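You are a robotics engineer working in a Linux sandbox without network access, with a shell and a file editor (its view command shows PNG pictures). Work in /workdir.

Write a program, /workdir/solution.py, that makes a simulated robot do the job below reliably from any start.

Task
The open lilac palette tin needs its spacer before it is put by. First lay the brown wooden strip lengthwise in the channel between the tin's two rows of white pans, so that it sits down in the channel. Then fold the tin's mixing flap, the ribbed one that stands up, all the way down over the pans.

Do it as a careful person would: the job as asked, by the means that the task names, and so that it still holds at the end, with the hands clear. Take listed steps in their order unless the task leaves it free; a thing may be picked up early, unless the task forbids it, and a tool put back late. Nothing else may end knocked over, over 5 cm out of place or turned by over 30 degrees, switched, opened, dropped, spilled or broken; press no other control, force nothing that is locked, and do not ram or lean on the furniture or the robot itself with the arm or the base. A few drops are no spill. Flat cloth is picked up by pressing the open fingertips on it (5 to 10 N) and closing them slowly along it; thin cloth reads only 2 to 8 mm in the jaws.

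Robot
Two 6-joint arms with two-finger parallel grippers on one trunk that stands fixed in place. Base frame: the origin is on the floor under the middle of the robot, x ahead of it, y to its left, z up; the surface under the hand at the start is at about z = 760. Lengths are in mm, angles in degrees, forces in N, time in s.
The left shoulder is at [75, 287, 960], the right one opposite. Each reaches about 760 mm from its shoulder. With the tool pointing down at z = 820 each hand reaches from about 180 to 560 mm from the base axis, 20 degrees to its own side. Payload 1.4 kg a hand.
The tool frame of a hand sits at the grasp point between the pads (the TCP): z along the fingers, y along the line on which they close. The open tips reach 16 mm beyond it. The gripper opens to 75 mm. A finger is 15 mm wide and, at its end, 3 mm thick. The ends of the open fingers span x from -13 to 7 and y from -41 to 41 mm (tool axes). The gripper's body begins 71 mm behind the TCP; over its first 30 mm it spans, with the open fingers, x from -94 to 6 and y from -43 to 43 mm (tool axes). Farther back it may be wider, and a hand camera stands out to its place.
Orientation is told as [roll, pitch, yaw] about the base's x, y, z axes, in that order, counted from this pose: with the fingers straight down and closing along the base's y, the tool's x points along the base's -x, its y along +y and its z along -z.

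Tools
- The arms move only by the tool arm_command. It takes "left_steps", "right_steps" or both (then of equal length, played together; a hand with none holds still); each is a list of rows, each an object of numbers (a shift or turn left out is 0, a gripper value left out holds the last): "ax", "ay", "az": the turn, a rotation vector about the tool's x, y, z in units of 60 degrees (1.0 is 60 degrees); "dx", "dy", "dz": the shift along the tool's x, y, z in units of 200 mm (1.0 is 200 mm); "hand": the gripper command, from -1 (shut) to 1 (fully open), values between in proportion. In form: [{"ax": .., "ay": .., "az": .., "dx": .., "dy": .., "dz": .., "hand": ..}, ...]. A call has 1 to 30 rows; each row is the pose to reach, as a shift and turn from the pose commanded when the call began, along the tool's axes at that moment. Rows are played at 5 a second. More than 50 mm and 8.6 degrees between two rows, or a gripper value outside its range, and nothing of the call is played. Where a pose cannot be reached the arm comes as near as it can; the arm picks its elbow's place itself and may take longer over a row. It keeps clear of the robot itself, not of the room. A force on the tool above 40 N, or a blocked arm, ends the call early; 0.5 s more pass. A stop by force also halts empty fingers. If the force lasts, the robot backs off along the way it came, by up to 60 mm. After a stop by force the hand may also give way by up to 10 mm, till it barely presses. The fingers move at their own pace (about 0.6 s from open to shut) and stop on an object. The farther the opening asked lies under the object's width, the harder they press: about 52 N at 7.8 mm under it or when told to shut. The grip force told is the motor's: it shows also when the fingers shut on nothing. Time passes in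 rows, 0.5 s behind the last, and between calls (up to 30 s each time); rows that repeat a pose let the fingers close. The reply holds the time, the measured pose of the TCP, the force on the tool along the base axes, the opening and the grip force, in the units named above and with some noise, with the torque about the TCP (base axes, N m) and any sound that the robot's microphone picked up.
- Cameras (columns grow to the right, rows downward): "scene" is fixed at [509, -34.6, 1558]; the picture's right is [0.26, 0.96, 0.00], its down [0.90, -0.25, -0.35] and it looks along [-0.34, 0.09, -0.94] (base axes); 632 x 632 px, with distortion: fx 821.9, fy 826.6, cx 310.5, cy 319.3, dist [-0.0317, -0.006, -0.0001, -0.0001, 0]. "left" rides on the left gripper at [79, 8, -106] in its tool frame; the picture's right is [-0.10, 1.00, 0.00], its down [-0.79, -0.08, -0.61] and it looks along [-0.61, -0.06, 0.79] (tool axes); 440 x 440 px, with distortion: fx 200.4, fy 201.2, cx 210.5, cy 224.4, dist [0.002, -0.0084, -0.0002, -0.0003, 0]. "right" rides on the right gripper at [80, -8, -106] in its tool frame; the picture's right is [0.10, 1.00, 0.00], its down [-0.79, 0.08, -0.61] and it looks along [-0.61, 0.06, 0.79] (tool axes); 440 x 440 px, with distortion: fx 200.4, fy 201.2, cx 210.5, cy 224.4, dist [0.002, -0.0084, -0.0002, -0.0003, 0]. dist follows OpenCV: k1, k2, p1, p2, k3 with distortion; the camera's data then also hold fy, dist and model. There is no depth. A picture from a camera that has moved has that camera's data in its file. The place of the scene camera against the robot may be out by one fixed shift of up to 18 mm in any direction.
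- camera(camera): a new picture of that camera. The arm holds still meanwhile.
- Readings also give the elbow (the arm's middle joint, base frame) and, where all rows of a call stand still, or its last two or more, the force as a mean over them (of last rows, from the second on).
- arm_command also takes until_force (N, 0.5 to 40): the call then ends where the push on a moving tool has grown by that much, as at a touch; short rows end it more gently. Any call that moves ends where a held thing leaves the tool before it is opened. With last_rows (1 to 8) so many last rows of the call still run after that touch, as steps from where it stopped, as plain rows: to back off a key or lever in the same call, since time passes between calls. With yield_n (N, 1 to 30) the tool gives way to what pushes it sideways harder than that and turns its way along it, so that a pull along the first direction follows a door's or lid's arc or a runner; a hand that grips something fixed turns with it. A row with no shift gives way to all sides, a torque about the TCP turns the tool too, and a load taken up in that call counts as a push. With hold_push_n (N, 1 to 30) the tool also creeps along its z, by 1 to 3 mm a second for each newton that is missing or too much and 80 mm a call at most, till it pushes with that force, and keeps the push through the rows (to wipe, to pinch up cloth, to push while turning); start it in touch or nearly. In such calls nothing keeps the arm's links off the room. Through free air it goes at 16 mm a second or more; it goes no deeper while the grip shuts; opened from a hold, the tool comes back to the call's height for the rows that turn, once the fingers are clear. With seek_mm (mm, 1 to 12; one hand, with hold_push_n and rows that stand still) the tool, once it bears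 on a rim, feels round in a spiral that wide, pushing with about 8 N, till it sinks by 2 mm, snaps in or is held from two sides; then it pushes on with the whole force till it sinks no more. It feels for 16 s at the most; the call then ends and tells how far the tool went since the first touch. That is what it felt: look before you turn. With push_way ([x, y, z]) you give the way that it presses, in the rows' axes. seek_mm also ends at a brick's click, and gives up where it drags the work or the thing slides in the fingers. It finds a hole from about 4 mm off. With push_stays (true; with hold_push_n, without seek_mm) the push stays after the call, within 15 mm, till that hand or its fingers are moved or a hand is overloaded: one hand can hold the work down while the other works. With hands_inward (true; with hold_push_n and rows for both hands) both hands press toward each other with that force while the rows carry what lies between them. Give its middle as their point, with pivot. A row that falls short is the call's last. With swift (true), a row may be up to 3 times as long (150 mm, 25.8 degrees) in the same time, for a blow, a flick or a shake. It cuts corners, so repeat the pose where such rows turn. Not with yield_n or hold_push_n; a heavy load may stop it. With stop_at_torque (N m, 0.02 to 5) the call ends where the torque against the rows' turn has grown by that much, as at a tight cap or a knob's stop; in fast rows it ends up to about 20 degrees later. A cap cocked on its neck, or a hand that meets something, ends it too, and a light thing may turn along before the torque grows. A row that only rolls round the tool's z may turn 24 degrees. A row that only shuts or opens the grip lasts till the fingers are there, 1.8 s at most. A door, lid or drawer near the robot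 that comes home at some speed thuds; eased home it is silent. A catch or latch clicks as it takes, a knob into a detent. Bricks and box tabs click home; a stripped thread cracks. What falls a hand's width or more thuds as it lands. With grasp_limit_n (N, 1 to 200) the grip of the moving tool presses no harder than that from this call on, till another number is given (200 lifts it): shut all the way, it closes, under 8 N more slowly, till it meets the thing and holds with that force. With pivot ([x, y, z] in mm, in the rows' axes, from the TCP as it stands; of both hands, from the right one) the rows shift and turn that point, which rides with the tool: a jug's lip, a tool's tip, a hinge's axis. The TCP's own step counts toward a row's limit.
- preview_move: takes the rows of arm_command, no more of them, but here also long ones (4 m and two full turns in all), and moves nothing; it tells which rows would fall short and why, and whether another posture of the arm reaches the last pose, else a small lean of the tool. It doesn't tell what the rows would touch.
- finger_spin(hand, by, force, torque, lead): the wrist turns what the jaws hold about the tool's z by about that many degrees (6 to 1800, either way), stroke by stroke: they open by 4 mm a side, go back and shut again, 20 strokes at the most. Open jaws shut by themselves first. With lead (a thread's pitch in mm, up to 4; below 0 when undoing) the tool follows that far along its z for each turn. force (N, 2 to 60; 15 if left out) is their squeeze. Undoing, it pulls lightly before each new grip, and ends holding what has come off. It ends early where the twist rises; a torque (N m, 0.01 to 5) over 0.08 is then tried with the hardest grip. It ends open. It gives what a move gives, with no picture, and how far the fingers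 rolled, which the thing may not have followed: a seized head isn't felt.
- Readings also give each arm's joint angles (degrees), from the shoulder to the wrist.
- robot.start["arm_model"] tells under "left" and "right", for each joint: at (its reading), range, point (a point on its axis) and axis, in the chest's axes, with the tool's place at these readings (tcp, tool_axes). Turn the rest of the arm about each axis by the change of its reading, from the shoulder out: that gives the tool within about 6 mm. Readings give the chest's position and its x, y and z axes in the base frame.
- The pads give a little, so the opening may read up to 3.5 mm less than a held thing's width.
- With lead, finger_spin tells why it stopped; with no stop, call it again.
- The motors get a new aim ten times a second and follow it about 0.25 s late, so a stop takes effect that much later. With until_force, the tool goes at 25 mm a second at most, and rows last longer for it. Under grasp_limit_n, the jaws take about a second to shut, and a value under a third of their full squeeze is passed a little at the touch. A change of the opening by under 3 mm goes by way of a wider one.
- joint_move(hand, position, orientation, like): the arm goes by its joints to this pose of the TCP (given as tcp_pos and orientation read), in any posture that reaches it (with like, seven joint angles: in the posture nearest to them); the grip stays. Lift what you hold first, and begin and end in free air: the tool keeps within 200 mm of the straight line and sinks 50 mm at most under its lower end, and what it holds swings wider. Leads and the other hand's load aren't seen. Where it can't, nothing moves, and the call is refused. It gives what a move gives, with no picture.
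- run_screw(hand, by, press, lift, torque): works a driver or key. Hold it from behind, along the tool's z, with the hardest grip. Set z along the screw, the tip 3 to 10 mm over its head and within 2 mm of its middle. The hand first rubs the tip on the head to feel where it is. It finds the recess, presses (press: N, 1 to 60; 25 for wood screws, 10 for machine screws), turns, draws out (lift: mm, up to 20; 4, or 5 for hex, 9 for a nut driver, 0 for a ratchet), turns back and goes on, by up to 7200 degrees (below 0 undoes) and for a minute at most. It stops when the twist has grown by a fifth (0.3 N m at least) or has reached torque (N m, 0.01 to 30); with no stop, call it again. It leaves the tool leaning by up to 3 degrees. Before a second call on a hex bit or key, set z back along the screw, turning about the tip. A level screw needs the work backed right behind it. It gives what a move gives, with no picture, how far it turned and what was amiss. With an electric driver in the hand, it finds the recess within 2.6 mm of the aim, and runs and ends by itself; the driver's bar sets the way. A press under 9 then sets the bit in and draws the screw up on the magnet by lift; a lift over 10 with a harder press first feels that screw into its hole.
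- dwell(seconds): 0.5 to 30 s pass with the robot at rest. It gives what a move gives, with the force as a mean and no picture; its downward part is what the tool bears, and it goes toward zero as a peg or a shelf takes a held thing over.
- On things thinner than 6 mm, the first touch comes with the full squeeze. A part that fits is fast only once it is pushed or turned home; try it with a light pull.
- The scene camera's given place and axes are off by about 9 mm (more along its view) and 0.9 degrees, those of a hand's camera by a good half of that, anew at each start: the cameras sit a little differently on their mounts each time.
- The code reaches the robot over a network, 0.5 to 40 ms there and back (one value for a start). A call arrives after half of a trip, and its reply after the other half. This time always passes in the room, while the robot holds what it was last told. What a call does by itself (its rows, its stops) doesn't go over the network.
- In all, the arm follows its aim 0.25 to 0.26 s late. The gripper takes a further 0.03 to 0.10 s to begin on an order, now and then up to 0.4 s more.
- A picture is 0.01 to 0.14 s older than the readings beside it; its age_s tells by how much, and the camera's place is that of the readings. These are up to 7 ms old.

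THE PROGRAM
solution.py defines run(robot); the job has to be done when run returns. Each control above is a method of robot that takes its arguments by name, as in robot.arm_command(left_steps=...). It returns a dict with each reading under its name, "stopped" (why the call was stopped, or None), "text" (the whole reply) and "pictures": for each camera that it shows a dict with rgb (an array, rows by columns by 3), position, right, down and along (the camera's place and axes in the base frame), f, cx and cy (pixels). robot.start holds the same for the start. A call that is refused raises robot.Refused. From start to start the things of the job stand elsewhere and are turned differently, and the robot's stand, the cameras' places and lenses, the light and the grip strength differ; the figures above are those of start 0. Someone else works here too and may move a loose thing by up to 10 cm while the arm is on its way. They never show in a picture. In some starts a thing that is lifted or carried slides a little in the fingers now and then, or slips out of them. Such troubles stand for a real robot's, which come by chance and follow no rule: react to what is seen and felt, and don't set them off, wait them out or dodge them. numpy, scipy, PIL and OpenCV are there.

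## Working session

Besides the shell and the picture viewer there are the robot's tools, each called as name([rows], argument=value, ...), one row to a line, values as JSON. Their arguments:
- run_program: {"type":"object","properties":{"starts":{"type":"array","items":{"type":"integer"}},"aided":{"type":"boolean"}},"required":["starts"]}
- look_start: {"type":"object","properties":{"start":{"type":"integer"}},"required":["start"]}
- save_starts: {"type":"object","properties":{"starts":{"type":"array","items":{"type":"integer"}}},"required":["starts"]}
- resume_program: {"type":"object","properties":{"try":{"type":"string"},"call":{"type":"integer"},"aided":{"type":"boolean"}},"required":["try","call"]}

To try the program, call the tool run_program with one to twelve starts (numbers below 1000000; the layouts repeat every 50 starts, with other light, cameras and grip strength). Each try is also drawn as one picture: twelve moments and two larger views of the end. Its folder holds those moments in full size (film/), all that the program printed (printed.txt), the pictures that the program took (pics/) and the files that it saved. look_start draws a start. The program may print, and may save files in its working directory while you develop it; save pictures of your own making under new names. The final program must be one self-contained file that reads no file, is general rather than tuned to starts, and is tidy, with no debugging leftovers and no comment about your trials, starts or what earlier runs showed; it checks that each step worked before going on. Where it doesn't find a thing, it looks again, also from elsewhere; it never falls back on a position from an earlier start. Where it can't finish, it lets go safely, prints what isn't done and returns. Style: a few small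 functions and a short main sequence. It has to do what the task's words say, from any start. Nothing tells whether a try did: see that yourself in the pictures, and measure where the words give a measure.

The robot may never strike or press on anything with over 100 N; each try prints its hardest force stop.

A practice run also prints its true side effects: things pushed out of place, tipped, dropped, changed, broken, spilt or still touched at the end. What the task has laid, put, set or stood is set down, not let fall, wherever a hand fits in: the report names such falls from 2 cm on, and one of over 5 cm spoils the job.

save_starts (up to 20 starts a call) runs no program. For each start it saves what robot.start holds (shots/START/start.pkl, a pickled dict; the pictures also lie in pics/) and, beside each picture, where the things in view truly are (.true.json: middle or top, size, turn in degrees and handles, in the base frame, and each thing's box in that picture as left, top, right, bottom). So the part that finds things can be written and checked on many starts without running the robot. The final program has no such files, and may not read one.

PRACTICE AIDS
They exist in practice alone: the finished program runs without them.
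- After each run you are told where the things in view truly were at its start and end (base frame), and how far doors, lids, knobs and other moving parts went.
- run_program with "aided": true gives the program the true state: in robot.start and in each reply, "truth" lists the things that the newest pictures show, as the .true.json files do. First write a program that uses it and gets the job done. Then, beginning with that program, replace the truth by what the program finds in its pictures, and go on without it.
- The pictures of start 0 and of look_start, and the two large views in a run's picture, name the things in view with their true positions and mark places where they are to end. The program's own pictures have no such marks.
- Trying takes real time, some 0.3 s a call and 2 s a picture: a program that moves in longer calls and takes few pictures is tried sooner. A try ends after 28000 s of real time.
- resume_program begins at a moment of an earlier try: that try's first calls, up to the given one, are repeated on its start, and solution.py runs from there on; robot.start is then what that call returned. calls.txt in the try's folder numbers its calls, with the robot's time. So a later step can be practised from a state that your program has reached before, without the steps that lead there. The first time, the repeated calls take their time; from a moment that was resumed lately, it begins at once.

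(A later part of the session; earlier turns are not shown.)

```bash
cd /workdir && wc -l src/*.py && cat src/a_head.py src/b_vision.py
```

```text
  105 src/a_head.py
  195 src/b_vision.py
  174 src/c_hand.py
  368 src/d_job.py
   58 src/z_debug.py
  900 total
"""Lay the wooden strip in the palette tin's channel, then fold the mixing flap down.

Lengths are in mm, angles in degrees, and a pose is a 4 x 4 matrix in the base frame.
Tin frame:   origin over the channel's middle, level with the pans' rims; x across the
             channel towards the open lid, y along the channel, z up.
Strip frame: origin in its middle; x along it, y across its broad face, z through it.
Hand frame:  origin between the fingertips' lowest corners; x level towards the hand's
             camera, y along the closing line, z up. The tool leans in it about y.
"""
import itertools

import cv2
import numpy as np
from scipy.ndimage import gaussian_filter1d, map_coordinates
from scipy.optimize import least_squares
from scipy.sparse.csgraph import dijkstra
from scipy.spatial.transform import Rotation

TABLE_Z = 760.0
TIN_HEIGHT = 15.0
STRIP = np.array([108.0, 15.0, 10.0])
PAN_PITCH = 16.67
HINGE = np.array([-34.0, 0.0, 1.0])
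FLAP_LENGTH = 66.0
FLAP_OPEN = 100.0

TOOL_DOWN = np.diag([-1.0, 1.0, -1.0])
FINGERTIP = np.array([5.3, 0.0, 15.8])
LEAN = 26.0
GRIP_OFFSET = 10.0
GRIP_DEPTH = 4.8
CARRY_Z = TABLE_Z + 33
TRAVEL_Z = TABLE_Z + 112
SHAKE = np.array([0.6, 1.0, 0.0, -1.4, 1.2, 1.2, 1.4])


# ---------------------------------------------------------------- geometry

def frame(at=(0, 0, 0), turn=(0, 0, 0)):
    """A pose from a position and either a rotation vector or a rotation matrix."""
    pose = np.eye(4)
    turn = np.array(turn, float)
    pose[:3, :3] = turn if turn.ndim == 2 else Rotation.from_rotvec(turn, degrees=True).as_matrix()
    pose[:3, 3] = at
    return pose


def turn_of(pose):
    return Rotation.from_matrix(pose[:3, :3]).as_rotvec(degrees=True)


def yaw_of(pose):
    return np.degrees(np.arctan2(pose[1, 0], pose[0, 0]))


def upright(pose):
    """The pose with its place and heading, but level."""
    return frame(pose[:3, 3], (0, 0, yaw_of(pose)))


def unrolled(pose):
    """The pose with its place and x axis, but with its y axis level."""
    return upright(pose) @ frame(turn=(0, -np.degrees(np.arcsin(pose[2, 0])), 0))


def shifted(pose, by):
    return frame(by) @ pose


def at_height(pose, z):
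    return shifted(pose, (0, 0, z - pose[2, 3]))


def between(a, b):
    return np.linalg.inv(a) @ b


def placed(pose, points):
    return np.asarray(points, float) @ pose[:3, :3].T + pose[:3, 3]


def corners(xs, ys, zs):
    return np.array(list(itertools.product(xs, ys, zs)), float)


def gap(a, b):
    """How far two poses lie apart, in mm and in degrees."""
    return np.linalg.norm(a[:3, 3] - b[:3, 3]), np.linalg.norm(turn_of(between(a, b)))


def blend(a, b, share):
    return shifted(a, (b[:3, 3] - a[:3, 3]) * share) @ frame(turn=turn_of(between(a, b)) * share)


def straight(poses, step, turn_step):
    """Evenly spaced poses on the straight lines from the first pose through the others."""
    path = []
    for a, b in zip(poses, poses[1:]):
        count = int(np.max(np.divide(gap(a, b), (step, turn_step)))) + 1
        path += [blend(a, b, (i + 1) / count) for i in range(count)]
    return path


STRIP_CORNERS = corners(*np.c_[-STRIP / 2, STRIP / 2])
STRIP_ENDS = corners(STRIP[0] * np.array([0.5, -0.5]), [0], [-STRIP[2] / 2])

# ---------------------------------------------------------------- pictures

def camera_pose(picture):
    axes = np.stack([picture['right'], picture['down'], picture['along']], axis=1)
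    return frame(picture['position'], Rotation.from_matrix(axes).as_matrix())


def sample(image, pixels):
    return map_coordinates(image, [pixels[..., 1], pixels[..., 0]], order=1, cval=0.0)


class View:
    """A picture with its camera's pose and the colour maps that the finders work on."""

    def __init__(self, picture, pose=None):
        self.pose = camera_pose(picture) if pose is None else pose
        self.matrix = np.array([[picture['f'], 0, picture['cx']],
                                [0, picture.get('fy', picture['f']), picture['cy']], [0, 0, 1.0]])
        self.dist = np.array(picture.get('dist', np.zeros(5)), float)
        rgb = cv2.GaussianBlur(picture['rgb'].astype(np.float32), (0, 0), 0.6) + 8
        cast = np.median(rgb / rgb[..., 1:2], axis=(0, 1))
        red, green, blue = np.moveaxis(rgb / cast, 2, 0)
        self.dark = -(red + green + blue) / 3
        self.light = np.log(-self.dark)
        self.lilac = np.clip(np.log(blue / green) / 0.13, 0, 1)
        self.brown = np.clip(red - blue, 0, None)
        self.tint = np.clip(np.log(red / blue) / 0.5, 0, 1)
        self.wood = (self.tint > 0.8) & (np.abs(np.log(red / green) - 0.2) < 0.11)
        self.clear = np.ones(rgb.shape[:2], np.float32)

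    def pixels(self, points):
        local = placed(np.linalg.inv(self.pose), points)
        x, y = np.moveaxis(local[..., :2] / np.maximum(local[..., 2:], 1.0), -1, 0)
        k1, k2, p1, p2, k3 = self.dist
        r = np.minimum(x * x + y * y, 3.0)
        bend = 1 + r * (k1 + r * (k2 + r * k3))
        bent = np.stack([x * bend + 2 * p1 * x * y + p2 * (r + 2 * x * x),
                         y * bend + 2 * p2 * x * y + p1 * (r + 2 * y * y)], axis=-1)
        return bent * np.diag(self.matrix)[:2] + self.matrix[:2, 2]

    def rays(self, pixels):
        flat = cv2.undistortPoints(np.reshape(pixels, (-1, 1, 2)).astype(float), self.matrix, self.dist)
        return np.c_[flat[:, 0], np.ones(len(flat))] @ self.pose[:3, :3].T

    def on_level(self, pixels, z):
        """Where the rays through these pixels meet the level plane at height z."""
        rays, eye = self.rays(pixels), self.pose[:3, 3]
        return eye + rays * ((z - eye[2]) / np.minimum(rays[:, 2:], -1e-3))

    def hide(self, points, margin=2):
        """Leave the convex body with these corners out of all measurements."""
        hull = cv2.convexHull(np.clip(self.pixels(points), -2000, 2000).round().astype(np.int32))
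        cv2.fillConvexPoly(self.clear, hull, 0.0)
        cv2.polylines(self.clear, [hull], True, 0.0, 2 * margin + 1)


def find_marks(view, pose, marks, reach):
    """Search across each mark (a bright line, or the outer edge of a colour) for its true place."""
    points, along, outward, kinds = marks
    at = view.pixels(placed(pose, points))
    normal = (view.pixels(placed(pose, points + along)) - at) @ [[0, 1], [-1, 0]]
    side = np.sum(normal * (view.pixels(placed(pose, points + outward)) - at), axis=1, keepdims=True)
    normal *= np.where(side < 0, -1, 1) / (np.linalg.norm(normal, axis=1, keepdims=True) + 1e-9)
    steps = np.arange(-reach - 4, reach + 4.1, 0.25)
    lines = at[:, None] + steps[:, None] * normal[:, None]
    response = np.zeros(lines.shape[:2])
    for kind, image, order, usual in (('line', view.light, 2, 0.003), ('lilac', view.lilac, 1, 0.03),
                                      ('tint', view.tint, 1, 0.03), ('brown', view.brown, 1, 0.8),
                                      ('dark', view.dark, 1, 1.0)):
        chosen = kinds == kind
        if chosen.any():
            response[chosen] = -gaussian_filter1d(sample(image, lines[chosen]), 3.2, order=order) / usual
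    response *= sample(view.clear, lines) > 0.99
    peaks = (response >= np.roll(response, 1, 1)) & (response >= np.roll(response, -1, 1))
    merit = np.where(peaks & (np.abs(steps) <= reach), response, 0) * np.exp(-0.5 * (steps / reach) ** 2)
    best = merit.argmax(axis=1)
    strength = np.clip(response[np.arange(len(at)), best], 0, 1) * (merit.max(axis=1) > 0)
    seen = sample(view.clear, at) > 0.99
    return at + steps[best, None] * normal, normal, strength * seen, seen


def fit_pose(views, guess, marks_of, spread, reaches):
    """Fit a model's marks to pictures; spread says how far (mm, degrees) the guess may be out.

    Returns the pose and the share of the marks in sight that were found where it puts them.
    """
    change, share = np.zeros(6), 0.0
    pose_of = lambda x: guess @ frame(x[:3], x[3:])
    for reach in reaches:
        found = []
        for view in views:
            marks = marks_of(view, pose_of(change), reach)
            found.append((view, marks[0], *find_marks(view, pose_of(change), marks, reach)))
        misses = lambda x: np.concatenate([np.sum((view.pixels(placed(pose_of(x), points)) - at) * normal, axis=1)
                                           for view, points, at, normal, _, _ in found])
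        strength, seen = (np.concatenate([entry[i] for entry in found]) for i in (4, 5))
        scale = 0.25 * reach

        def residuals(x):
            miss = misses(x)
            return np.r_[strength * miss / np.sqrt(1 + np.abs(miss / scale) ** 1.5), x / spread]
        change = least_squares(residuals, change, max_nfev=15).x
        share = np.sum((np.abs(misses(change)) < 1.0) & (strength > 0.4)) / max(seen.sum(), 0.35 * len(seen))
    return pose_of(change), share


def as_marks(rows):
    return tuple(np.array(column) for column in zip(*rows))


# ---------------------------------------------------------------- the tin

def tin_marks(view, pose, reach):
    """The lid's outline and the rows' edges for a wide search; the white rims for a narrow one."""
    x, y = np.eye(3)[:2]
    eye = placed(np.linalg.inv(pose), view.pose[:3, 3])
    outline = [((108.0, v, 0), y, x) for v in range(-48, 49, 8)]
    outline += [((u, 63.5 * s, 0), x, s * y) for u in range(48, 97, 6) for s in (-1, 1)]
    rows = [(at, along, out, 'lilac') for at, along, out in outline if reach > 4 or (eye - at) @ out < 0]
    rows += [(at - out, along, out, 'line') for at, along, out in outline if reach <= 4 and (eye - at) @ out > 0]
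    for s in (-1, 1):
        if reach > 4:
            rows += [((28.0 * s, v, 0), y, -s * x, 'lilac') for v in range(-50, 51, 10)]
            rows += [((9.0 * s, v, 0), y, s * x, 'lilac') for v in range(-50, 51, 10)]
            continue
        rows += [((u * s, PAN_PITCH * k + v, 0), y, x, 'line')
                 for k in range(-3, 4) for v in (-4, 0, 4) for u in (9.5, 27.5)]
        rows += [((u * s, np.clip(PAN_PITCH * (k - 3.5), -57.4, 57.4), 0), x, y, 'line')
                 for k in range(8) for u in (14, 18.5, 23)]
        rows += [((u, 61.3 * s, 0), x, y, 'line') for u in range(-20, 21, 8) if eye[1] * s > 0]
    return as_marks(rows)


def spot_tin(view, yaws):
    """Search the table for the tin's pattern of lilac lid, channel and rims between white rows."""
    cell, middle = 2.5, np.array([430.0, 0.0, TABLE_Z + TIN_HEIGHT])
    u, v = np.meshgrid(np.arange(-32.5, 120.1, cell), np.arange(-75, 75.1, cell))
    pans = (np.abs(np.abs(u) - 18.5) < 10) & (np.abs(v) < 59)
    pattern = cv2.GaussianBlur(((u < 108) & (np.abs(v) < 63) & ~pans).astype(np.float32), (0, 0), 1)
    span = np.arange(-400, 400, cell)
    grid = np.stack([*np.meshgrid(span, span), np.zeros((len(span),) * 2)], axis=-1)
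    lilac = cv2.GaussianBlur(view.lilac * view.clear, (0, 0), 1)
    best = (-1.0, None)
    for yaw in yaws:
        table = frame(middle, (0, 0, yaw))
        plan = cv2.remap(lilac, view.pixels(placed(table, grid)).astype(np.float32), None, cv2.INTER_LINEAR)
        match = cv2.matchTemplate(plan, pattern - pattern.mean(), cv2.TM_CCORR)
        _, score, _, (column, row) = cv2.minMaxLoc(match)
        if score > best[0]:
            best = (score, table @ frame((span[column] - u[0, 0], span[row] - v[0, 0], 0)))
    return best[1]


def fit_tin(view, guess, rough):
    if rough:
        return fit_pose([view], guess, tin_marks, np.array([20, 20, 12, 4, 4, 10.0]), (10, 6, 4, 3, 2, 1.5))
    return fit_pose([view], guess, tin_marks, np.array([6, 6, 6, 1.5, 1.5, 3.0]), (6, 4, 3, 2, 1.5))


# ---------------------------------------------------------------- the strip

def strip_marks(view, pose, reach):
    """Points on those edges of the strip that make its outline in this view."""
    half, axes, rows = STRIP / 2, np.eye(3), []
    eye = placed(np.linalg.inv(pose), view.pose[:3, 3])
    for k, count in enumerate((26, 7, 4)):
        i, j = (k + 1) % 3, (k + 2) % 3
        for a, b in itertools.product((-1, 1), repeat=2):
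            if (a * eye[i] > half[i]) != (b * eye[j] > half[j]):
                out = a * axes[i] + b * axes[j]
                rows += [(out * half + t * axes[k], axes[k], out * half * 0.1, 'tint' if reach > 2 else 'brown')
                         for t in np.linspace(2.5 - half[k], half[k] - 2.5, count)]
    return as_marks(rows)


def spot_strip(view):
    """Level poses of the wood-coloured patches that have about the strip's size, likeliest first."""
    mask = cv2.morphologyEx(view.wood.astype(np.uint8), cv2.MORPH_OPEN, np.ones((2, 2), np.uint8))
    patches = []
    for contour in cv2.findContours(mask, cv2.RETR_EXTERNAL, cv2.CHAIN_APPROX_NONE)[0]:
        if cv2.contourArea(contour) < 120:
            continue
        points = view.on_level(contour, TABLE_Z + 0.7 * STRIP[2])[:, :2]
        (x, y), (length, width), yaw = cv2.minAreaRect(points.astype(np.float32))
        if width > length:
            length, width, yaw = width, length, yaw + 90
        if 75 < length < 165 and 8 < width < 45 and 180 < x < 680 and abs(y) < 480:
            patches.append((abs(length - 112), frame((x, y, TABLE_Z + STRIP[2] / 2), (0, 0, yaw))))
    return [pose for _, pose in sorted(patches, key=lambda patch: patch[0])]


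def fit_strip(views, guess, spread=(15, 15, 10, 2, 2, 10)):
    return fit_pose(views, guess, strip_marks, np.array(spread, float), (14, 8, 5, 3, 2, 1.5))
```

```bash
cd /workdir && cat src/c_hand.py src/z_debug.py; cat tr2.sh ed.py show.py; cat tr.py
```

```text
# ---------------------------------------------------------------- the hands

def tool_pose(tips, heading, lean=LEAN):
    """The tool's pose with the fingertips at a point, leaning towards its camera at this heading."""
    return frame(tips, (0, 0, heading)) @ frame(turn=(0, lean, 0)) @ frame(turn=(180, 0, 0)) @ frame(-FINGERTIP)


def hand_parts(opening):
    """Corners of the two fingers and of the gripper's body, in the tool frame."""
    fingers = [np.r_[corners((-5, 7), (opening / 2, opening / 2 + 3), (16,)),
                     corners((-80, 7), (opening / 2, opening / 2 + 26), (-54, -66))] * (1, s, 1) for s in (-1, 1)]
    return fingers + [corners((-94, 7), (-50, 50), (-64, -130))]


def finger_marks(opening):
    """Points on the fingers' outline as their camera sees it, in the tool frame."""
    outside = np.array([(8, 1.4, 11), (7.85, 5.95, -14), (8, 19.6, -47)]) + (0, opening / 2, 0)
    inside = np.array([(0, -1, 15), (-13.8, -1.2, 0), (-35, 0.2, -24)]) + (0, opening / 2, 0)
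    rows = [((5.3, opening / 2 + 1, 16), (0, 1, 0), (0, 0, 1))] * 3
    for line, out in ((outside, 1), (inside, -1)):
        rows += [(a + (b - a) * t, (b - a) / 30, (0, out, 0))
                 for a, b in zip(line, line[1:]) for t in np.arange(0.1, 1, 0.2)]
    return as_marks([(*np.multiply(row, (1, s, 1)), 'dark') for row in rows for s in (-1, 1)])


def find_mount(picture, told, opening):
    """The camera's true pose on the tool, from where it sees the fingers."""
    view, marks = View(picture, told), finger_marks(opening)
    shifts = corners(*[np.arange(-16, 16.1, 2)] * 3)[:, None]
    outside, inside = (sample(view.light, view.pixels(marks[0] + s * marks[2] + shifts)) for s in (1.5, -1.5))
    guess = frame(shifts[np.clip(outside - inside, -0.3, 0.3).mean(axis=1).argmax(), 0])
    tool, _ = fit_pose([view], guess, lambda *_: marks, np.array([5, 5, 5, 0.4, 0.4, 0.4]), (5, 3, 2, 1.5))
    return between(tool, told)


class Hand:
    """One arm, steered in poses that are corrected by what its camera has shown."""

    def __init__(self, robot, side):
        self.robot, self.side = robot, side
        self.model = {key: np.array(value) for key, value in robot.start['arm_model'][side].items()}
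        self.chest = frame(robot.start['chest position'], np.transpose(robot.start['chest axes']))
        self.sag = np.zeros(3)
        self.shut = False
        self.felt_over_seen = 1.5
        self.read(robot.start)
        self.aim = self.told
        picture = robot.start['pictures'][side]
        self.mount = find_mount(picture, between(self.told, camera_pose(picture)), self.opening)

    def read(self, reply):
        turn = Rotation.from_euler('xyz', reply[self.side + '_orientation'], degrees=True).as_matrix()
        self.told = frame(reply[self.side + '_tcp_pos'], turn @ TOOL_DOWN)
        self.joints = np.array(reply[self.side + '_joint angles'])
        self.opening = reply[self.side + '_grip_width']

    def bearing(self, pose):
        """The axes of the arm's upright plane when the tool is at this pose."""
        x, y, _ = pose[:3, 3] - placed(self.chest, self.model['point'][0])
        return Rotation.from_euler('z', np.arctan2(y, x)).as_matrix()

    def sagged(self, pose, way=1):
        """A pose of the motors as the tool truly takes it, or with way -1 the reverse."""
        return frame(pose[:3, 3], way * self.bearing(pose) @ self.sag) @ frame(turn=pose[:3, :3])

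    @property
    def pose(self):
        return self.sagged(self.told)

    @property
    def tips(self):
        return placed(self.pose, FINGERTIP)

    @property
    def holding(self):
        return self.shut and self.opening > 5

    def level_by(self, seen):
        """Learn the arm's sag from a level thing's seeming tilt; returns the thing's corrected pose."""
        in_tool = between(self.pose, seen)
        self.sag = self.sag + self.bearing(self.pose).T @ np.degrees(np.cross(seen[:3, 2], (0, 0, 1)))
        return self.pose @ in_tool

    def tool_at(self, joints):
        """The tool's pose at these joint angles, and how it shifts and turns with each of them."""
        pose, axes, points = self.chest, [], []
        for angle, axis, point in zip(joints - self.model['at'], self.model['axis'], self.model['point']):
            axes.append(pose[:3, :3] @ axis)
            points.append(placed(pose, point))
            pose = pose @ frame(point, angle * axis) @ frame(-point)
        pose = pose @ frame(self.model['tcp'], self.model['tool_axes'].T)
        return pose, np.c_[np.radians(np.cross(axes, pose[:3, 3] - points)), axes].T

    def joints_for(self, pose):
        """The joint angles for a pose, or None if it is near the end of the arm's reach."""
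        goal, (low, high) = self.sagged(pose, -1), self.model['range'].T
        joints = np.array([0, 30, 0, 80, 60, 90, 0.0])
        for _ in range(25):
            now, slopes = self.tool_at(joints)
            miss = np.r_[goal[:3, 3] - now[:3, 3], turn_of(goal @ np.linalg.inv(now))]
            if np.abs(miss).max() < 0.5:
                roomy = np.all((np.minimum(joints - low, high - joints) > 4) | (low == high))
                return joints if roomy and joints[3] > 35 else None
            change = np.linalg.lstsq(slopes, miss, rcond=1e-3)[0]
            joints = joints + change * min(1, 25 / np.abs(change).max())
            joints[6] = (joints[6] + 180) % 360 - 180
        return None

    def play(self, poses, opening=None):
        """Run through poses at five a second; False if the arm was stopped or fell short."""
        for first in range(0, len(poses), 30):
            aims = [self.sagged(pose, -1) for pose in poses[first:first + 30]]
            steps = [np.r_[step[:3, 3] / 200, turn_of(step) / 60] for step in (between(self.aim, a) for a in aims)]
            rows = [dict(zip(('dx', 'dy', 'dz', 'ax', 'ay', 'az'), step.tolist())) for step in steps]
            if opening is not None:
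                rows = [dict(row, hand=opening / 37.5 - 1) for row in rows]
                self.shut = opening == 0
            reply = self.robot.arm_command(**{self.side + '_steps': rows})
            self.read(reply)
            done = not reply['stopped'] and 'out of reach' not in reply['text']
            self.aim = aims[-1] if done and np.all(np.less(gap(aims[-1], self.told), (25, 5))) else self.told
            if not done:
                return False
        return True

    def reachable(self, pose):
        """The pose, drawn towards the shoulder if it is a little too far out."""
        nearer = (shifted(pose, self.bearing(pose)[:, 0] * -back) for back in range(0, 61, 6))
        return next((near for near in nearer if self.joints_for(near) is not None), pose)

    def move(self, *poses, opening=None, step=30.0):
        """Go through the poses on straight lines, step mm a row at the most."""
        return self.play(straight([self.sagged(self.aim), *map(self.reachable, poses)], step, 6.0), opening)

    def shaken(self, poses, sizes):
        """The poses with a shake of all joints added, which keeps their friction from sticking."""
        here = self.tool_at(self.joints)[0]
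        return [pose @ between(here, self.tool_at(self.joints + (-1) ** i * size * SHAKE)[0])
                for i, (pose, size) in enumerate(zip(poses, sizes))]

    def settle(self, pose, within=2.5):
        """Come to the pose with a fading shake, until the height is right within so many mm."""
        sizes = np.r_[np.linspace(1.5, 0.2, 22), 0]
        for k in range(6):
            self.play(straight([self.sagged(self.aim), pose], 12.0, 4.0) + self.shaken([pose] * len(sizes), sizes))
            miss = abs(self.told[2, 3] - pose[2, 3])
            self.aim = blend(self.aim, self.told, 0.5 if miss < 4 else 0.85)
            if miss < within:
                break
        if k: print('SETTLED', k + 1, miss)

    def glide(self, *poses):
        """Go slowly through the poses with a light shake, so that the tool does not trail them."""
        path = [blend(a, b, (i + 1) / 14) for a, b in zip(poses, poses[1:]) for i in range(14)]
        return self.play(self.shaken(path, [0.7] * len(path)) + path[-1:])

    def grip(self, opening):
        self.play([self.sagged(self.aim)] * 2, opening)

    def touch_down(self, most):
        """Sink in small steps until the fingertips rest on something; False if they never do."""
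        for _ in range(int(most / 4)):
            height = self.told[2, 3]
            done = self.move(shifted(self.sagged(self.aim), (0, 0, -4)))
            if not done or (height - self.told[2, 3] < 0.8 and self.told[2, 3] - self.aim[2, 3] > 11):
                return True
        return False

    def look(self):
        view = View(self.robot.camera(camera=self.side)['pictures'][self.side], self.pose @ self.mount)
        for part in hand_parts(self.opening):
            view.hide(placed(self.pose, part))
        return view



# ---- development only
import pickle as _pk, time as _tm
np.set_printoptions(precision=1, suppress=True, linewidth=200)
_LOG = []
_OUT = open('trace.txt', 'w')
_print = print
def print(*a):
    _print(*a, file=_OUT, flush=True)
    if str(a[0]).startswith(('Not', 'Done')): _print(*a)
_FITS = []
class _Spy:
    def __init__(s, robot):
        s._r = robot; s.start = robot.start; s.Refused = robot.Refused
        _LOG.append(('start', {}, robot.start, None))
    def __getattr__(s, name):
        f = getattr(s._r, name)
        def call(**kw):
            r = f(**kw)
            _LOG.append((name, kw, r, None))
            if name != 'camera':
                side = 'left' if 'left_steps' in kw or kw.get('hand') == 'left' else 'right'
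                extra = [l for l in r['text'].split('\n') if not l.startswith(('left_', 'right_', 'chest', 'time_s', 'left joints', 'right joints'))]
                print('   [%d]' % (len(_LOG) - 1), side[0], r['time_s'], r[side + '_tcp_pos'], r[side + '_orientation'], 'F', r[side + '_force'], 'w', r[side + '_grip_width'], r['stopped'] or '', extra or '')
            else:
                for p in r['pictures'].values(): p['call'] = len(_LOG) - 1
                print('   [%d] picture' % (len(_LOG) - 1), kw['camera'], [(t.get('centre'), t.get('yaw'), t.get('tilt'), t.get('now')) for t in r.get('truth', []) if t['name'] in ('wooden strip', 'mixing flap')])
            return r
        return call
_init = View.__init__
def _init2(self, picture, pose=None):
    _init(self, picture, pose); self.call = picture.get('call', 0); self.name = [k for k, p in _LOG[self.call][2]['pictures'].items() if p is picture][0]
View.__init__ = _init2
_look = Hand.look
def _look2(self):
    v = _look(self)
    _LOG[-1] = _LOG[-1][:3] + (dict(pose=self.pose, cam=v.pose, opening=self.opening, sag=self.sag, joints=self.joints),)
    return v
Hand.look = _look2
_fit = fit_pose
def fit_pose(views, guess, marks_of, spread, reaches):
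    pose, share = _fit(views, guess, marks_of, spread, reaches)
    name = getattr(marks_of, '__name__', '?')
    e = Rotation.from_matrix(pose[:3, :3]).as_euler('xyz', degrees=True)
    print('      fit', name, pose[:3, 3], e, '%.2f' % share)
    for v in views:
        _FITS.append(dict(call=v.call, camera=v.name, name=name, guess=guess, pose=pose, share=share, cam=v.pose, clear=np.packbits(v.clear > 0.5), spread=spread, reaches=reaches,
                          pixels=v.pixels(placed(pose, marks_of(v, pose, reaches[-1])[0]))))
    return pose, share
_run = run
def run(robot):
    try:
        _run(_Spy(robot))
    finally:
        print('cpu', _tm.process_time())
        _pk.dump((_LOG, _FITS), open('log.pkl', 'wb'))
python3 tr.py $1 | sed 's/flap 100[.0-9]*//; /^\(TRIM\|TRIAL\|SETTLES\|PATH\|MISS\)/s/@.*//' | awk '/^(TRIM|MISS)/{printf "%s",$0; next} {print}' | sed 's/  */ /g'
def sub(f,*pairs):
    f={'a':'src/a_head.py','b':'src/b_vision.py','c':'src/c_hand.py','d':'src/d_job.py'}.get(f,f)
    s=open(f).read()
    for a,b in zip(pairs[::2],pairs[1::2]):
        assert s.count(a)==1,(s.count(a),a)
        s=s.replace(a,b)
    open(f,'w').write(s)
def fn(f,start,end,new):
    f={'a':'src/a_head.py','b':'src/b_vision.py','c':'src/c_hand.py','d':'src/d_job.py'}.get(f,f)
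    s=open(f).read(); a=s.index(start); b=s.index(end,a+1) if end else len(s)
    open(f,'w').write(s[:a]+new+s[b:])
"""show.py run scale cols [crop=..] calls... : pictures with the fits drawn"""
import sys,pickle,glob,cv2,numpy as np
ims=[]; sc=float(sys.argv[1]); cols=int(sys.argv[2]); crop=None; plain=False
for a in sys.argv[3:]:
    if a.startswith('crop='): crop=list(map(int,a[5:].split(','))); continue
    if a=='plain': plain=True; continue
    run,calls=a.split(':'); d=sorted(glob.glob(f'/workdir/runs/{run}'))[-1]
    L,F=pickle.load(open(d+'/log.pkl','rb'))
    allc=[i for i,e in enumerate(L) if e[0]=='camera']
    if calls=='all': calls=allc
    elif '-' in calls: lo,hi=map(int,calls.split('-')); calls=[c for c in allc if lo<=c<=hi]
    else: calls=list(map(int,calls.split(',')))
    for c in calls:
        p=list(L[c][2]['pictures'].values())[0]; k=sc*440/p['rgb'].shape[0]
        im=cv2.resize(np.ascontiguousarray(p['rgb'][...,::-1]),(int(440*sc),)*2,interpolation=cv2.INTER_CUBIC if k>1 else cv2.INTER_AREA); txt=f'{d.split("/")[-1]} {c}'
        for f in F:
            if f['call']==c:
                txt+=' %s %.2f'%(f['name'][:3],f['share'])
                if not plain:
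                  for u in f['pixels']:
                    u=np.round((u+.5)*k-.5).astype(int)
                    if np.abs(u).max()<5000: cv2.circle(im,tuple(u.tolist()),1 if sc>1.6 else 0,(0,0,255) if f['name'][:3]=='tin' else (0,255,0),-1)
        if crop: im=im[int(crop[1]*sc):int(crop[3]*sc),int(crop[0]*sc):int(crop[2]*sc)].copy()
        cv2.putText(im,txt,(3,13),0,0.42,(0,0,0),3); cv2.putText(im,txt,(3,13),0,0.42,(0,255,255),1); ims.append(im)
while len(ims)%cols: ims.append(np.zeros_like(ims[0]))
cv2.imwrite('/workdir/tmp/a.png',np.vstack([np.hstack(ims[i:i+cols]) for i in range(0,len(ims),cols)]))
import sys,glob,re
for d in sorted(glob.glob('runs/'+sys.argv[1]+'*')):
    print('==',d); pic=''
    for l in open(d+'/trace.txt'):
        l=l.rstrip()
        m=re.match(r'\s+\[(\d+)\] picture (\w+) (.*)',l)
        if m:
            t=re.findall(r'\(\[([^\]]*)\], (\S+), (\S+), (\S+)\)',m[3]); pic='  @%s '%m[1]+' '.join((a+' y'+b+' t'+c if e=='None' else 'flap '+e) for a,b,c,e in t).replace('.0','').replace(',',''); sh=''
        elif l.startswith('      fit'): sh=(sh if pic else '')+' '+l.split()[-1]
        elif l.startswith('   ['):
            if not re.search(r'w [\d.]+\s*$',l): print(l[:260])
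        else: print(re.sub(r'(\d\.\d\d)\d+',r'\1',re.sub(' +',' ',l)),pic,sh if pic else '')
```

```bash
cd /workdir && cat src/d_job.py
```

```text
# ---------------------------------------------------------------- getting about

class Stuck(Exception):
    """The job cannot be taken further."""


def rise(hand, z=TRAVEL_Z):
    """Lift the fingertips straight up to this height."""
    if hand.tips[2] < z - 8:
        hand.move(shifted(hand.pose, (0, 0, z - hand.tips[2])), step=20)


def park(hand):
    """Lift the hand over everything on the table and bring it to its own side."""
    side = 1 if hand.side == 'left' else -1
    rest = tool_pose((300, 370 * side, TABLE_Z + 175), 180 - 30 * side, 10)
    if gap(hand.pose, rest)[0] > 25:
        rise(hand)
        hand.move(rest)


def flap_pose(angle):
    """The flap in the tin frame: x from its hinge to its edge, z out of its ribbed side."""
    return frame(HINGE, (0, -angle, 0))


def clears_flap(poses, tin, opening, margin):
    """Whether hand, camera and a strip in the fingers stay that far from the flap along this path."""
    strip = placed(np.linalg.inv(tool_pose((GRIP_OFFSET, 0, 0), 0)), STRIP_CORNERS)
    parts = hand_parts(opening) + [corners((7, 105), (-32, 32), (-85, -135)), strip]
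    cloud = np.concatenate([np.linspace(a, b, 7) for part in parts for a, b in itertools.combinations(part, 2)])
    middle = tin @ flap_pose(FLAP_OPEN) @ frame((FLAP_LENGTH / 2, 0, 0))
    outside = [np.abs(placed(between(middle, pose), cloud)) - (FLAP_LENGTH / 2, 62, 2)
               for pose in [poses[0]] + straight(poses, 10, 4)]
    return np.linalg.norm(np.maximum(outside, 0), axis=-1).min() > margin


def route(hand, start, goal, tin):
    """The shortest low path that carries the strip round the flap from one tool pose to another."""
    spots = [placed(tin, (x, y, CARRY_Z - tin[2, 3])) for x, y in ((-135, 175), (-125, 20), (-115, -150), (0, -150))]
    poses = [start, goal] + [shifted(end, spot - placed(end, FINGERTIP)) for spot in spots for end in (start, goal)]
    joints = [hand.joints_for(hand.reachable(start))] + [hand.joints_for(pose) for pose in poses[1:]]
    costs = np.full((len(poses),) * 2, np.inf)
    for i, j in itertools.combinations(range(len(poses)), 2):
        if joints[i] is not None and joints[j] is not None and abs(joints[i][6] - joints[j][6]) < 160:
            margin = 2 if i == 0 and not clears_flap([start], tin, 15, 20) else 20
            if clears_flap([poses[i], poses[j]], tin, 15, margin):
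                costs[i, j] = sum(gap(poses[i], poses[j])) + 10
    lengths, before = dijkstra(costs, directed=False, indices=0, return_predecessors=True)
    if np.isinf(lengths[1]):
        return None
    chain = [1]
    while before[chain[0]] > 0:
        chain.insert(0, before[chain[0]])
    return [poses[i] for i in chain]


# ---------------------------------------------------------------- finding things

def scene_view(robot):
    return View(robot.camera(camera='scene')['pictures']['scene'])


def lookouts(robot, hands):
    """Views of the table: the scene camera's first, then the hands' from several places."""
    for hand in hands:
        park(hand)
    yield scene_view(robot)
    for x, y, heading in ((400, 60, -130), (400, 200, -160), (330, -20, -100), (430, 330, 180)):
        for hand, side in zip(hands, (1, -1)):
            hand.move(tool_pose((x, y * side, TABLE_Z + 160), -heading * side))
            view = hand.look()
            park(hand)
            yield view


def tin_in(view):
    """The tin's rough pose in this view, or None."""
    tin, share = fit_tin(view, spot_tin(view, range(-40, 41, 8)), rough=True)
    return at_height(upright(tin), TABLE_Z + TIN_HEIGHT) if share > 0.4 else None


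def look_down(hand, tin):
    rise(hand)
    hand.move(tin @ tool_pose((-25, -55, 97), -90), opening=75)
    return hand.look()


def survey_tin(hand, tin):
    """Look at the tin from above; its pose as this hand sees it, or None if it is not near there."""
    view = look_down(hand, tin)
    tin, share = fit_tin(view, spot_tin(view, yaw_of(tin) + np.arange(-12, 13, 4)), rough=True)
    return upright(hand.level_by(tin)) if share > 0.6 else None


def find_tin(robot, hands):
    """The tin's pose for the right hand, and its rough pose as it was first seen."""
    for view in lookouts(robot, hands):
        rough = tin_in(view)
        if rough is not None:
            tin = survey_tin(hands[1], rough)
            if tin is not None:
                return tin, rough
            park(hands[1])
    raise Stuck('the tin was not found')


def tin_moved(robot, rough):
    now = tin_in(scene_view(robot))
    print('MOVED', None if now is None else gap(now, rough))
    return now is not None and gap(now, rough)[0] > 12


def strip_in(view):
    """The strip's pose in this view, lying flat or on edge, or None."""
    for guess in spot_strip(view)[:3]:
        for roll in (0, 90):
            strip, share = fit_strip([view], guess @ frame(turn=(roll, 0, 0)))
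            if share > 0.55:
                return strip
    return None


def find_strip(robot, hands):
    for view in lookouts(robot, hands):
        strip = strip_in(view)
        if strip is not None:
            return at_height(upright(strip), TABLE_Z + STRIP[2] / 2)
    raise Stuck('the strip was not found')


def covered(view, colour, tin, xs):
    """The share of these lines along the tin's pans that shows the colour."""
    points = placed(tin, corners(xs, np.arange(-45, 46, 3), [2]))
    return sample(colour.astype(float), view.pixels(points)).mean()


# ---------------------------------------------------------------- handling the strip

def grip_pose(strip, z):
    """The tool's pose astride the strip, its camera over the strip's +x end, the fingertips at height z."""
    pose = unrolled(strip) @ tool_pose((GRIP_OFFSET, 0, 0), 0)
    return shifted(pose, (0, 0, z - placed(pose, FINGERTIP)[2]))


def carry_goal(hand, tin):
    """The left hand takes the strip to the front of the flap, the right hand to the channel's end."""
    x, y, yaw = (-130, 20, 90) if hand.side == 'left' else (0, -142, -90)
    return grip_pose(tin @ frame((x, y, 0), (0, 0, yaw)), CARRY_Z)


def choose_grip(hands, strip, tin):
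    """A hand that can take the strip and carry it on, and the strip's pose turned to suit it."""
    ends = [strip, strip @ frame(turn=(0, 0, 180))]
    for margin, hand in itertools.product((18, 3), hands[::-1]):
        goal = carry_goal(hand, tin)
        for end in sorted(ends, key=lambda end: gap(grip_pose(end, CARRY_Z), goal)[1]):
            column = [grip_pose(end, z) for z in (TRAVEL_Z, strip[2, 3])]
            if (all(hand.joints_for(pose) is not None for pose in column) and clears_flap(column, tin, 30, margin)
                    and route(hand, grip_pose(end, CARRY_Z), goal, tin)):
                return hand, end
    raise Stuck('no hand can get at the strip')


def approach(hand, strip):
    """Bring the open fingers down over the strip by sight; its exact pose, or None if it is not there."""
    hand.move(grip_pose(strip, TRAVEL_Z), opening=34)
    hand.move(grip_pose(strip, TABLE_Z + 60))
    seen = strip_in(hand.look())
    if seen is None:
        return None
    seen = seen if seen[:3, 0] @ strip[:3, 0] > 0 else seen @ frame(turn=(0, 0, 180))
    if np.any(np.greater(gap(upright(seen), strip), (45, 15))):
        return None
    for above in (22, 7):
        hand.settle(grip_pose(seen, seen[2, 3] + above))
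        last, (seen, share) = seen, fit_strip([hand.look()], seen)
        if share < 0.55:
            return None
    return unrolled(seen)


def pick(hand, strip):
    """Grip the strip by its upper half and lift it; its pose in the tool frame, or None."""
    strip = approach(hand, strip)
    if strip is None:
        return None
    hand.move(grip_pose(strip, strip[2, 3] - 4))
    hand.touch_down(24)
    print('PICK', hand.side, 'touch - vision', hand.tips[2] - strip[2, 3] + 5)
    bottom = strip[2, 3] - STRIP[2] / 2
    if -1.5 < hand.tips[2] - bottom < 4:
        hand.felt_over_seen = hand.tips[2] - bottom
    height = bottom + hand.felt_over_seen + STRIP[2] - GRIP_DEPTH
    hand.settle(grip_pose(strip, height), within=0.9)
    hand.grip(0)
    held = between(hand.pose, strip)
    print('PICK depth', GRIP_DEPTH - hand.tips[2] + height, 'width', hand.opening)
    hand.move(shifted(hand.pose, (0, 0, CARRY_Z + 5 - hand.tips[2])), step=10)
    strip, share = fit_strip([hand.look()], hand.pose @ held, (5, 10, 1, 2, 3, 5))
    print('PICK held', placed(tool_pose((0, 0, 0), 0) @ np.linalg.inv(hand.pose), strip[:3, 3]))
    return between(hand.pose, strip) if hand.holding and hand.opening > 12 and share > 0.55 else None


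def carry(hand, tin):
    """Take the held strip low over the table to this hand's goal; False if it does not get there."""
    rise(hand, CARRY_Z + 3)
    path = route(hand, hand.pose, carry_goal(hand, tin), tin)
    return path is not None and all(hand.holding and hand.move(pose) for pose in path) and hand.holding


def let_go(hand):
    """Set down what the hand holds, open it and lift it clear."""
    if hand.holding:
        hand.touch_down(60)
    if hand.shut:
        hand.grip(hand.opening + 8)
    rise(hand)


def sight(hand, tin, held):
    """The tin's pose and the held strip's pose in the tool frame from one picture, or None."""
    view = hand.look()
    strip, strip_share = fit_strip([view], hand.pose @ held, (5, 2, 0.3, 0.5, 2, 1))
    view.hide(placed(strip, STRIP_CORNERS))
    tin, tin_share = fit_tin(view, tin, rough=False)
    print('SIGHT', placed(between(tin, strip), STRIP_ENDS).ravel(), 'tips', placed(between(tin, hand.pose), FINGERTIP)[2])
    if min(strip_share, tin_share) < 0.55 or not hand.holding:
        return None
    return tin, between(hand.pose, strip)


def channel_pose(tin, held, x, z, roll, dip):
    """The tool's pose with the strip's underside at x and z, its lid-side edge and near end lowered."""
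    underside = tin @ frame((x, 0, z), (0, 0, -90)) @ frame(turn=(0, dip, 0)) @ frame(turn=(-roll, 0, 0))
    return underside @ frame((0, 0, STRIP[2] / 2)) @ np.linalg.inv(held)


def line_up(hand, tin, held, x, roll):
    """Hold the strip tilted just over the channel; the tin's and the strip's poses as last seen, or None."""
    for turn in range(5):
        seen = sight(hand, tin, held)
        if seen is None:
            break
        ends = placed(between(seen[0], hand.pose @ seen[1]), STRIP_ENDS)
        if turn == 4 or (turn and np.abs(ends[:, 0] - x).max() < 1 and abs(ends[:, 1].mean()) < 2.5):
            break
        hand.settle(channel_pose(*seen, x, 15, roll, 8))
    return seen


def insert(hand, tin, held):
    """Lower one corner of the strip into the channel, slide it against the wall and level it there."""
    hand.move(grip_pose(tin @ frame(turn=(0, 0, -90)), CARRY_Z + 4))
    roll = next((r for r in range(12, 0, -1) if hand.joints_for(channel_pose(tin, held, 0, 15, r, 8)) is not None), 0)
    print('ROLL', roll)
    for x in (-2.3, -3.2, -1.5, -2.3):
        seen = line_up(hand, tin, held, x, roll)
        if seen is None:
            return False
        steps = ((x, 15, roll, 8), (x, 3, roll, 8), (4, -6, roll / 2, 6))
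        hand.glide(*[channel_pose(*seen, *step) for step in steps])
        seen = sight(hand, *seen)
        if seen is None:
            return False
        tin = seen[0]
        if placed(between(tin, hand.pose @ seen[1]), STRIP_ENDS)[0, 2] < -5:
            hand.glide(hand.sagged(hand.aim), channel_pose(*seen, 0.5, -8.5, 0, 0.5))
            sight(hand, *seen)
            hand.grip(19)
            return True
        hand.glide(hand.pose, shifted(hand.pose, (0, 0, 12)))
    return False


def press_strip(hand, tin):
    """Press on the strip in the channel: how far it stands over the pans, and the tin's pose from close by."""
    view = hand.look()
    print('WOOD', covered(view, view.wood, tin, [0]))
    if covered(view, view.wood, tin, [0]) < 0.7:
        return np.inf, tin
    hand.move(tin @ tool_pose((0, -GRIP_OFFSET, 60), -90), opening=5)
    hand.settle(tin @ tool_pose((-1, -GRIP_OFFSET, 20), -90))
    hand.touch_down(40)
    seen, share = fit_tin(hand.look(), tin, rough=False)
    print('TOP', placed(np.linalg.inv(seen), hand.tips), 'less', hand.felt_over_seen, 'by survey', placed(np.linalg.inv(tin), hand.tips))
    tin = upright(seen) if share > 0.55 else tin
    return hand.tips[2] - tin[2, 3] - hand.felt_over_seen, tin


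def pull_out(hand, tin):
    """Grip a strip that stands crooked in the channel."""
    astride = tin @ tool_pose((0, -GRIP_OFFSET, 13), -90)
    hand.move(shifted(astride, (0, 0, 6)), opening=20)
    hand.settle(astride)
    hand.touch_down(32)
    hand.grip(0)


def bring(hand, tin, held):
    """Take the strip one stage on: to the other hand, onto its broad side, or into the channel."""
    if not carry(hand, tin) or hand.side == 'left':
        return
    if hand.opening < 12:
        tips = frame(hand.tips)
        hand.move(tips @ frame(turn=-46 * tin[:3, 1]) @ np.linalg.inv(tips) @ hand.pose)
    elif held is not None and not insert(hand, tin, held) and hand.holding:
        carry(hand, tin)


def lay_strip(robot, hands):
    """Get the strip seated in the channel; returns the tin's pose at the height where it was felt."""
    tin, rough = find_tin(robot, hands)
    for _ in range(10):
        hand = hands[1]
        height, tin = press_strip(hand, tin)
        if height < 2.4:
            return at_height(tin, hand.tips[2])
        if height < 7.8:
            pull_out(hand, tin)
            bring(hand, tin, None)
        else:
            hand, strip = choose_grip(hands, tin @ between(rough, find_strip(robot, hands)), tin)
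            held = pick(hand, strip)
            if hand.holding and not tin_moved(robot, rough):
                bring(hand, tin, held)
        let_go(hand)
        tin, rough = find_tin(robot, hands)
    raise Stuck('the strip would not go into the channel')


# ---------------------------------------------------------------- the flap

def fold_flap(hand, tin):
    """Push the flap over from behind, press it home and check that it lies on the pans."""
    behind = lambda angle, radius=50: tin @ tool_pose(placed(flap_pose(angle), (radius, -20, 7)), -90)
    for start in (120, 150, 120):
        outside = behind(start, 76)
        rise(hand)
        hand.move(shifted(outside, (0, 0, TRAVEL_Z - placed(outside, FINGERTIP)[2])), opening=5)
        hand.move(outside, behind(start))
        hand.move(*[behind(angle) for angle in range(start, 0, -15)], step=5)
        hand.move(shifted(behind(0), (0, 0, -7)), step=1.5)
        hand.touch_down(24)
        height = placed(np.linalg.inv(tin), hand.tips)[2]
        view = look_down(hand, tin)
        print('FLAP', height, 'wood', covered(view, view.wood, tin, [0]), 'lilac', covered(view, view.lilac, tin, [-18, 0, 18]))
        if 0 < height < 4.8 and covered(view, view.wood, tin, [0]) < 0.1 and covered(view, view.lilac, tin, [-18, 0, 18]) > 0.5:
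            return
        seen = survey_tin(hand, tin)
        tin = tin if seen is None else at_height(seen, tin[2, 3])
    raise Stuck('the flap would not go all the way down')


def run(robot):
    hands = Hand(robot, 'left'), Hand(robot, 'right')
    undone = 'the strip is not laid and the flap is not folded'
    try:
        tin = lay_strip(robot, hands)
        undone = 'the strip is laid, but the flap is not folded'
        fold_flap(hands[1], tin)
        print('Done: the strip lies in the channel and the flap is down.')
    except (Stuck, robot.Refused) as reason:
        print(f'Not done: {undone} ({reason}).')
    for hand in hands:
        let_go(hand)
        park(hand)
```

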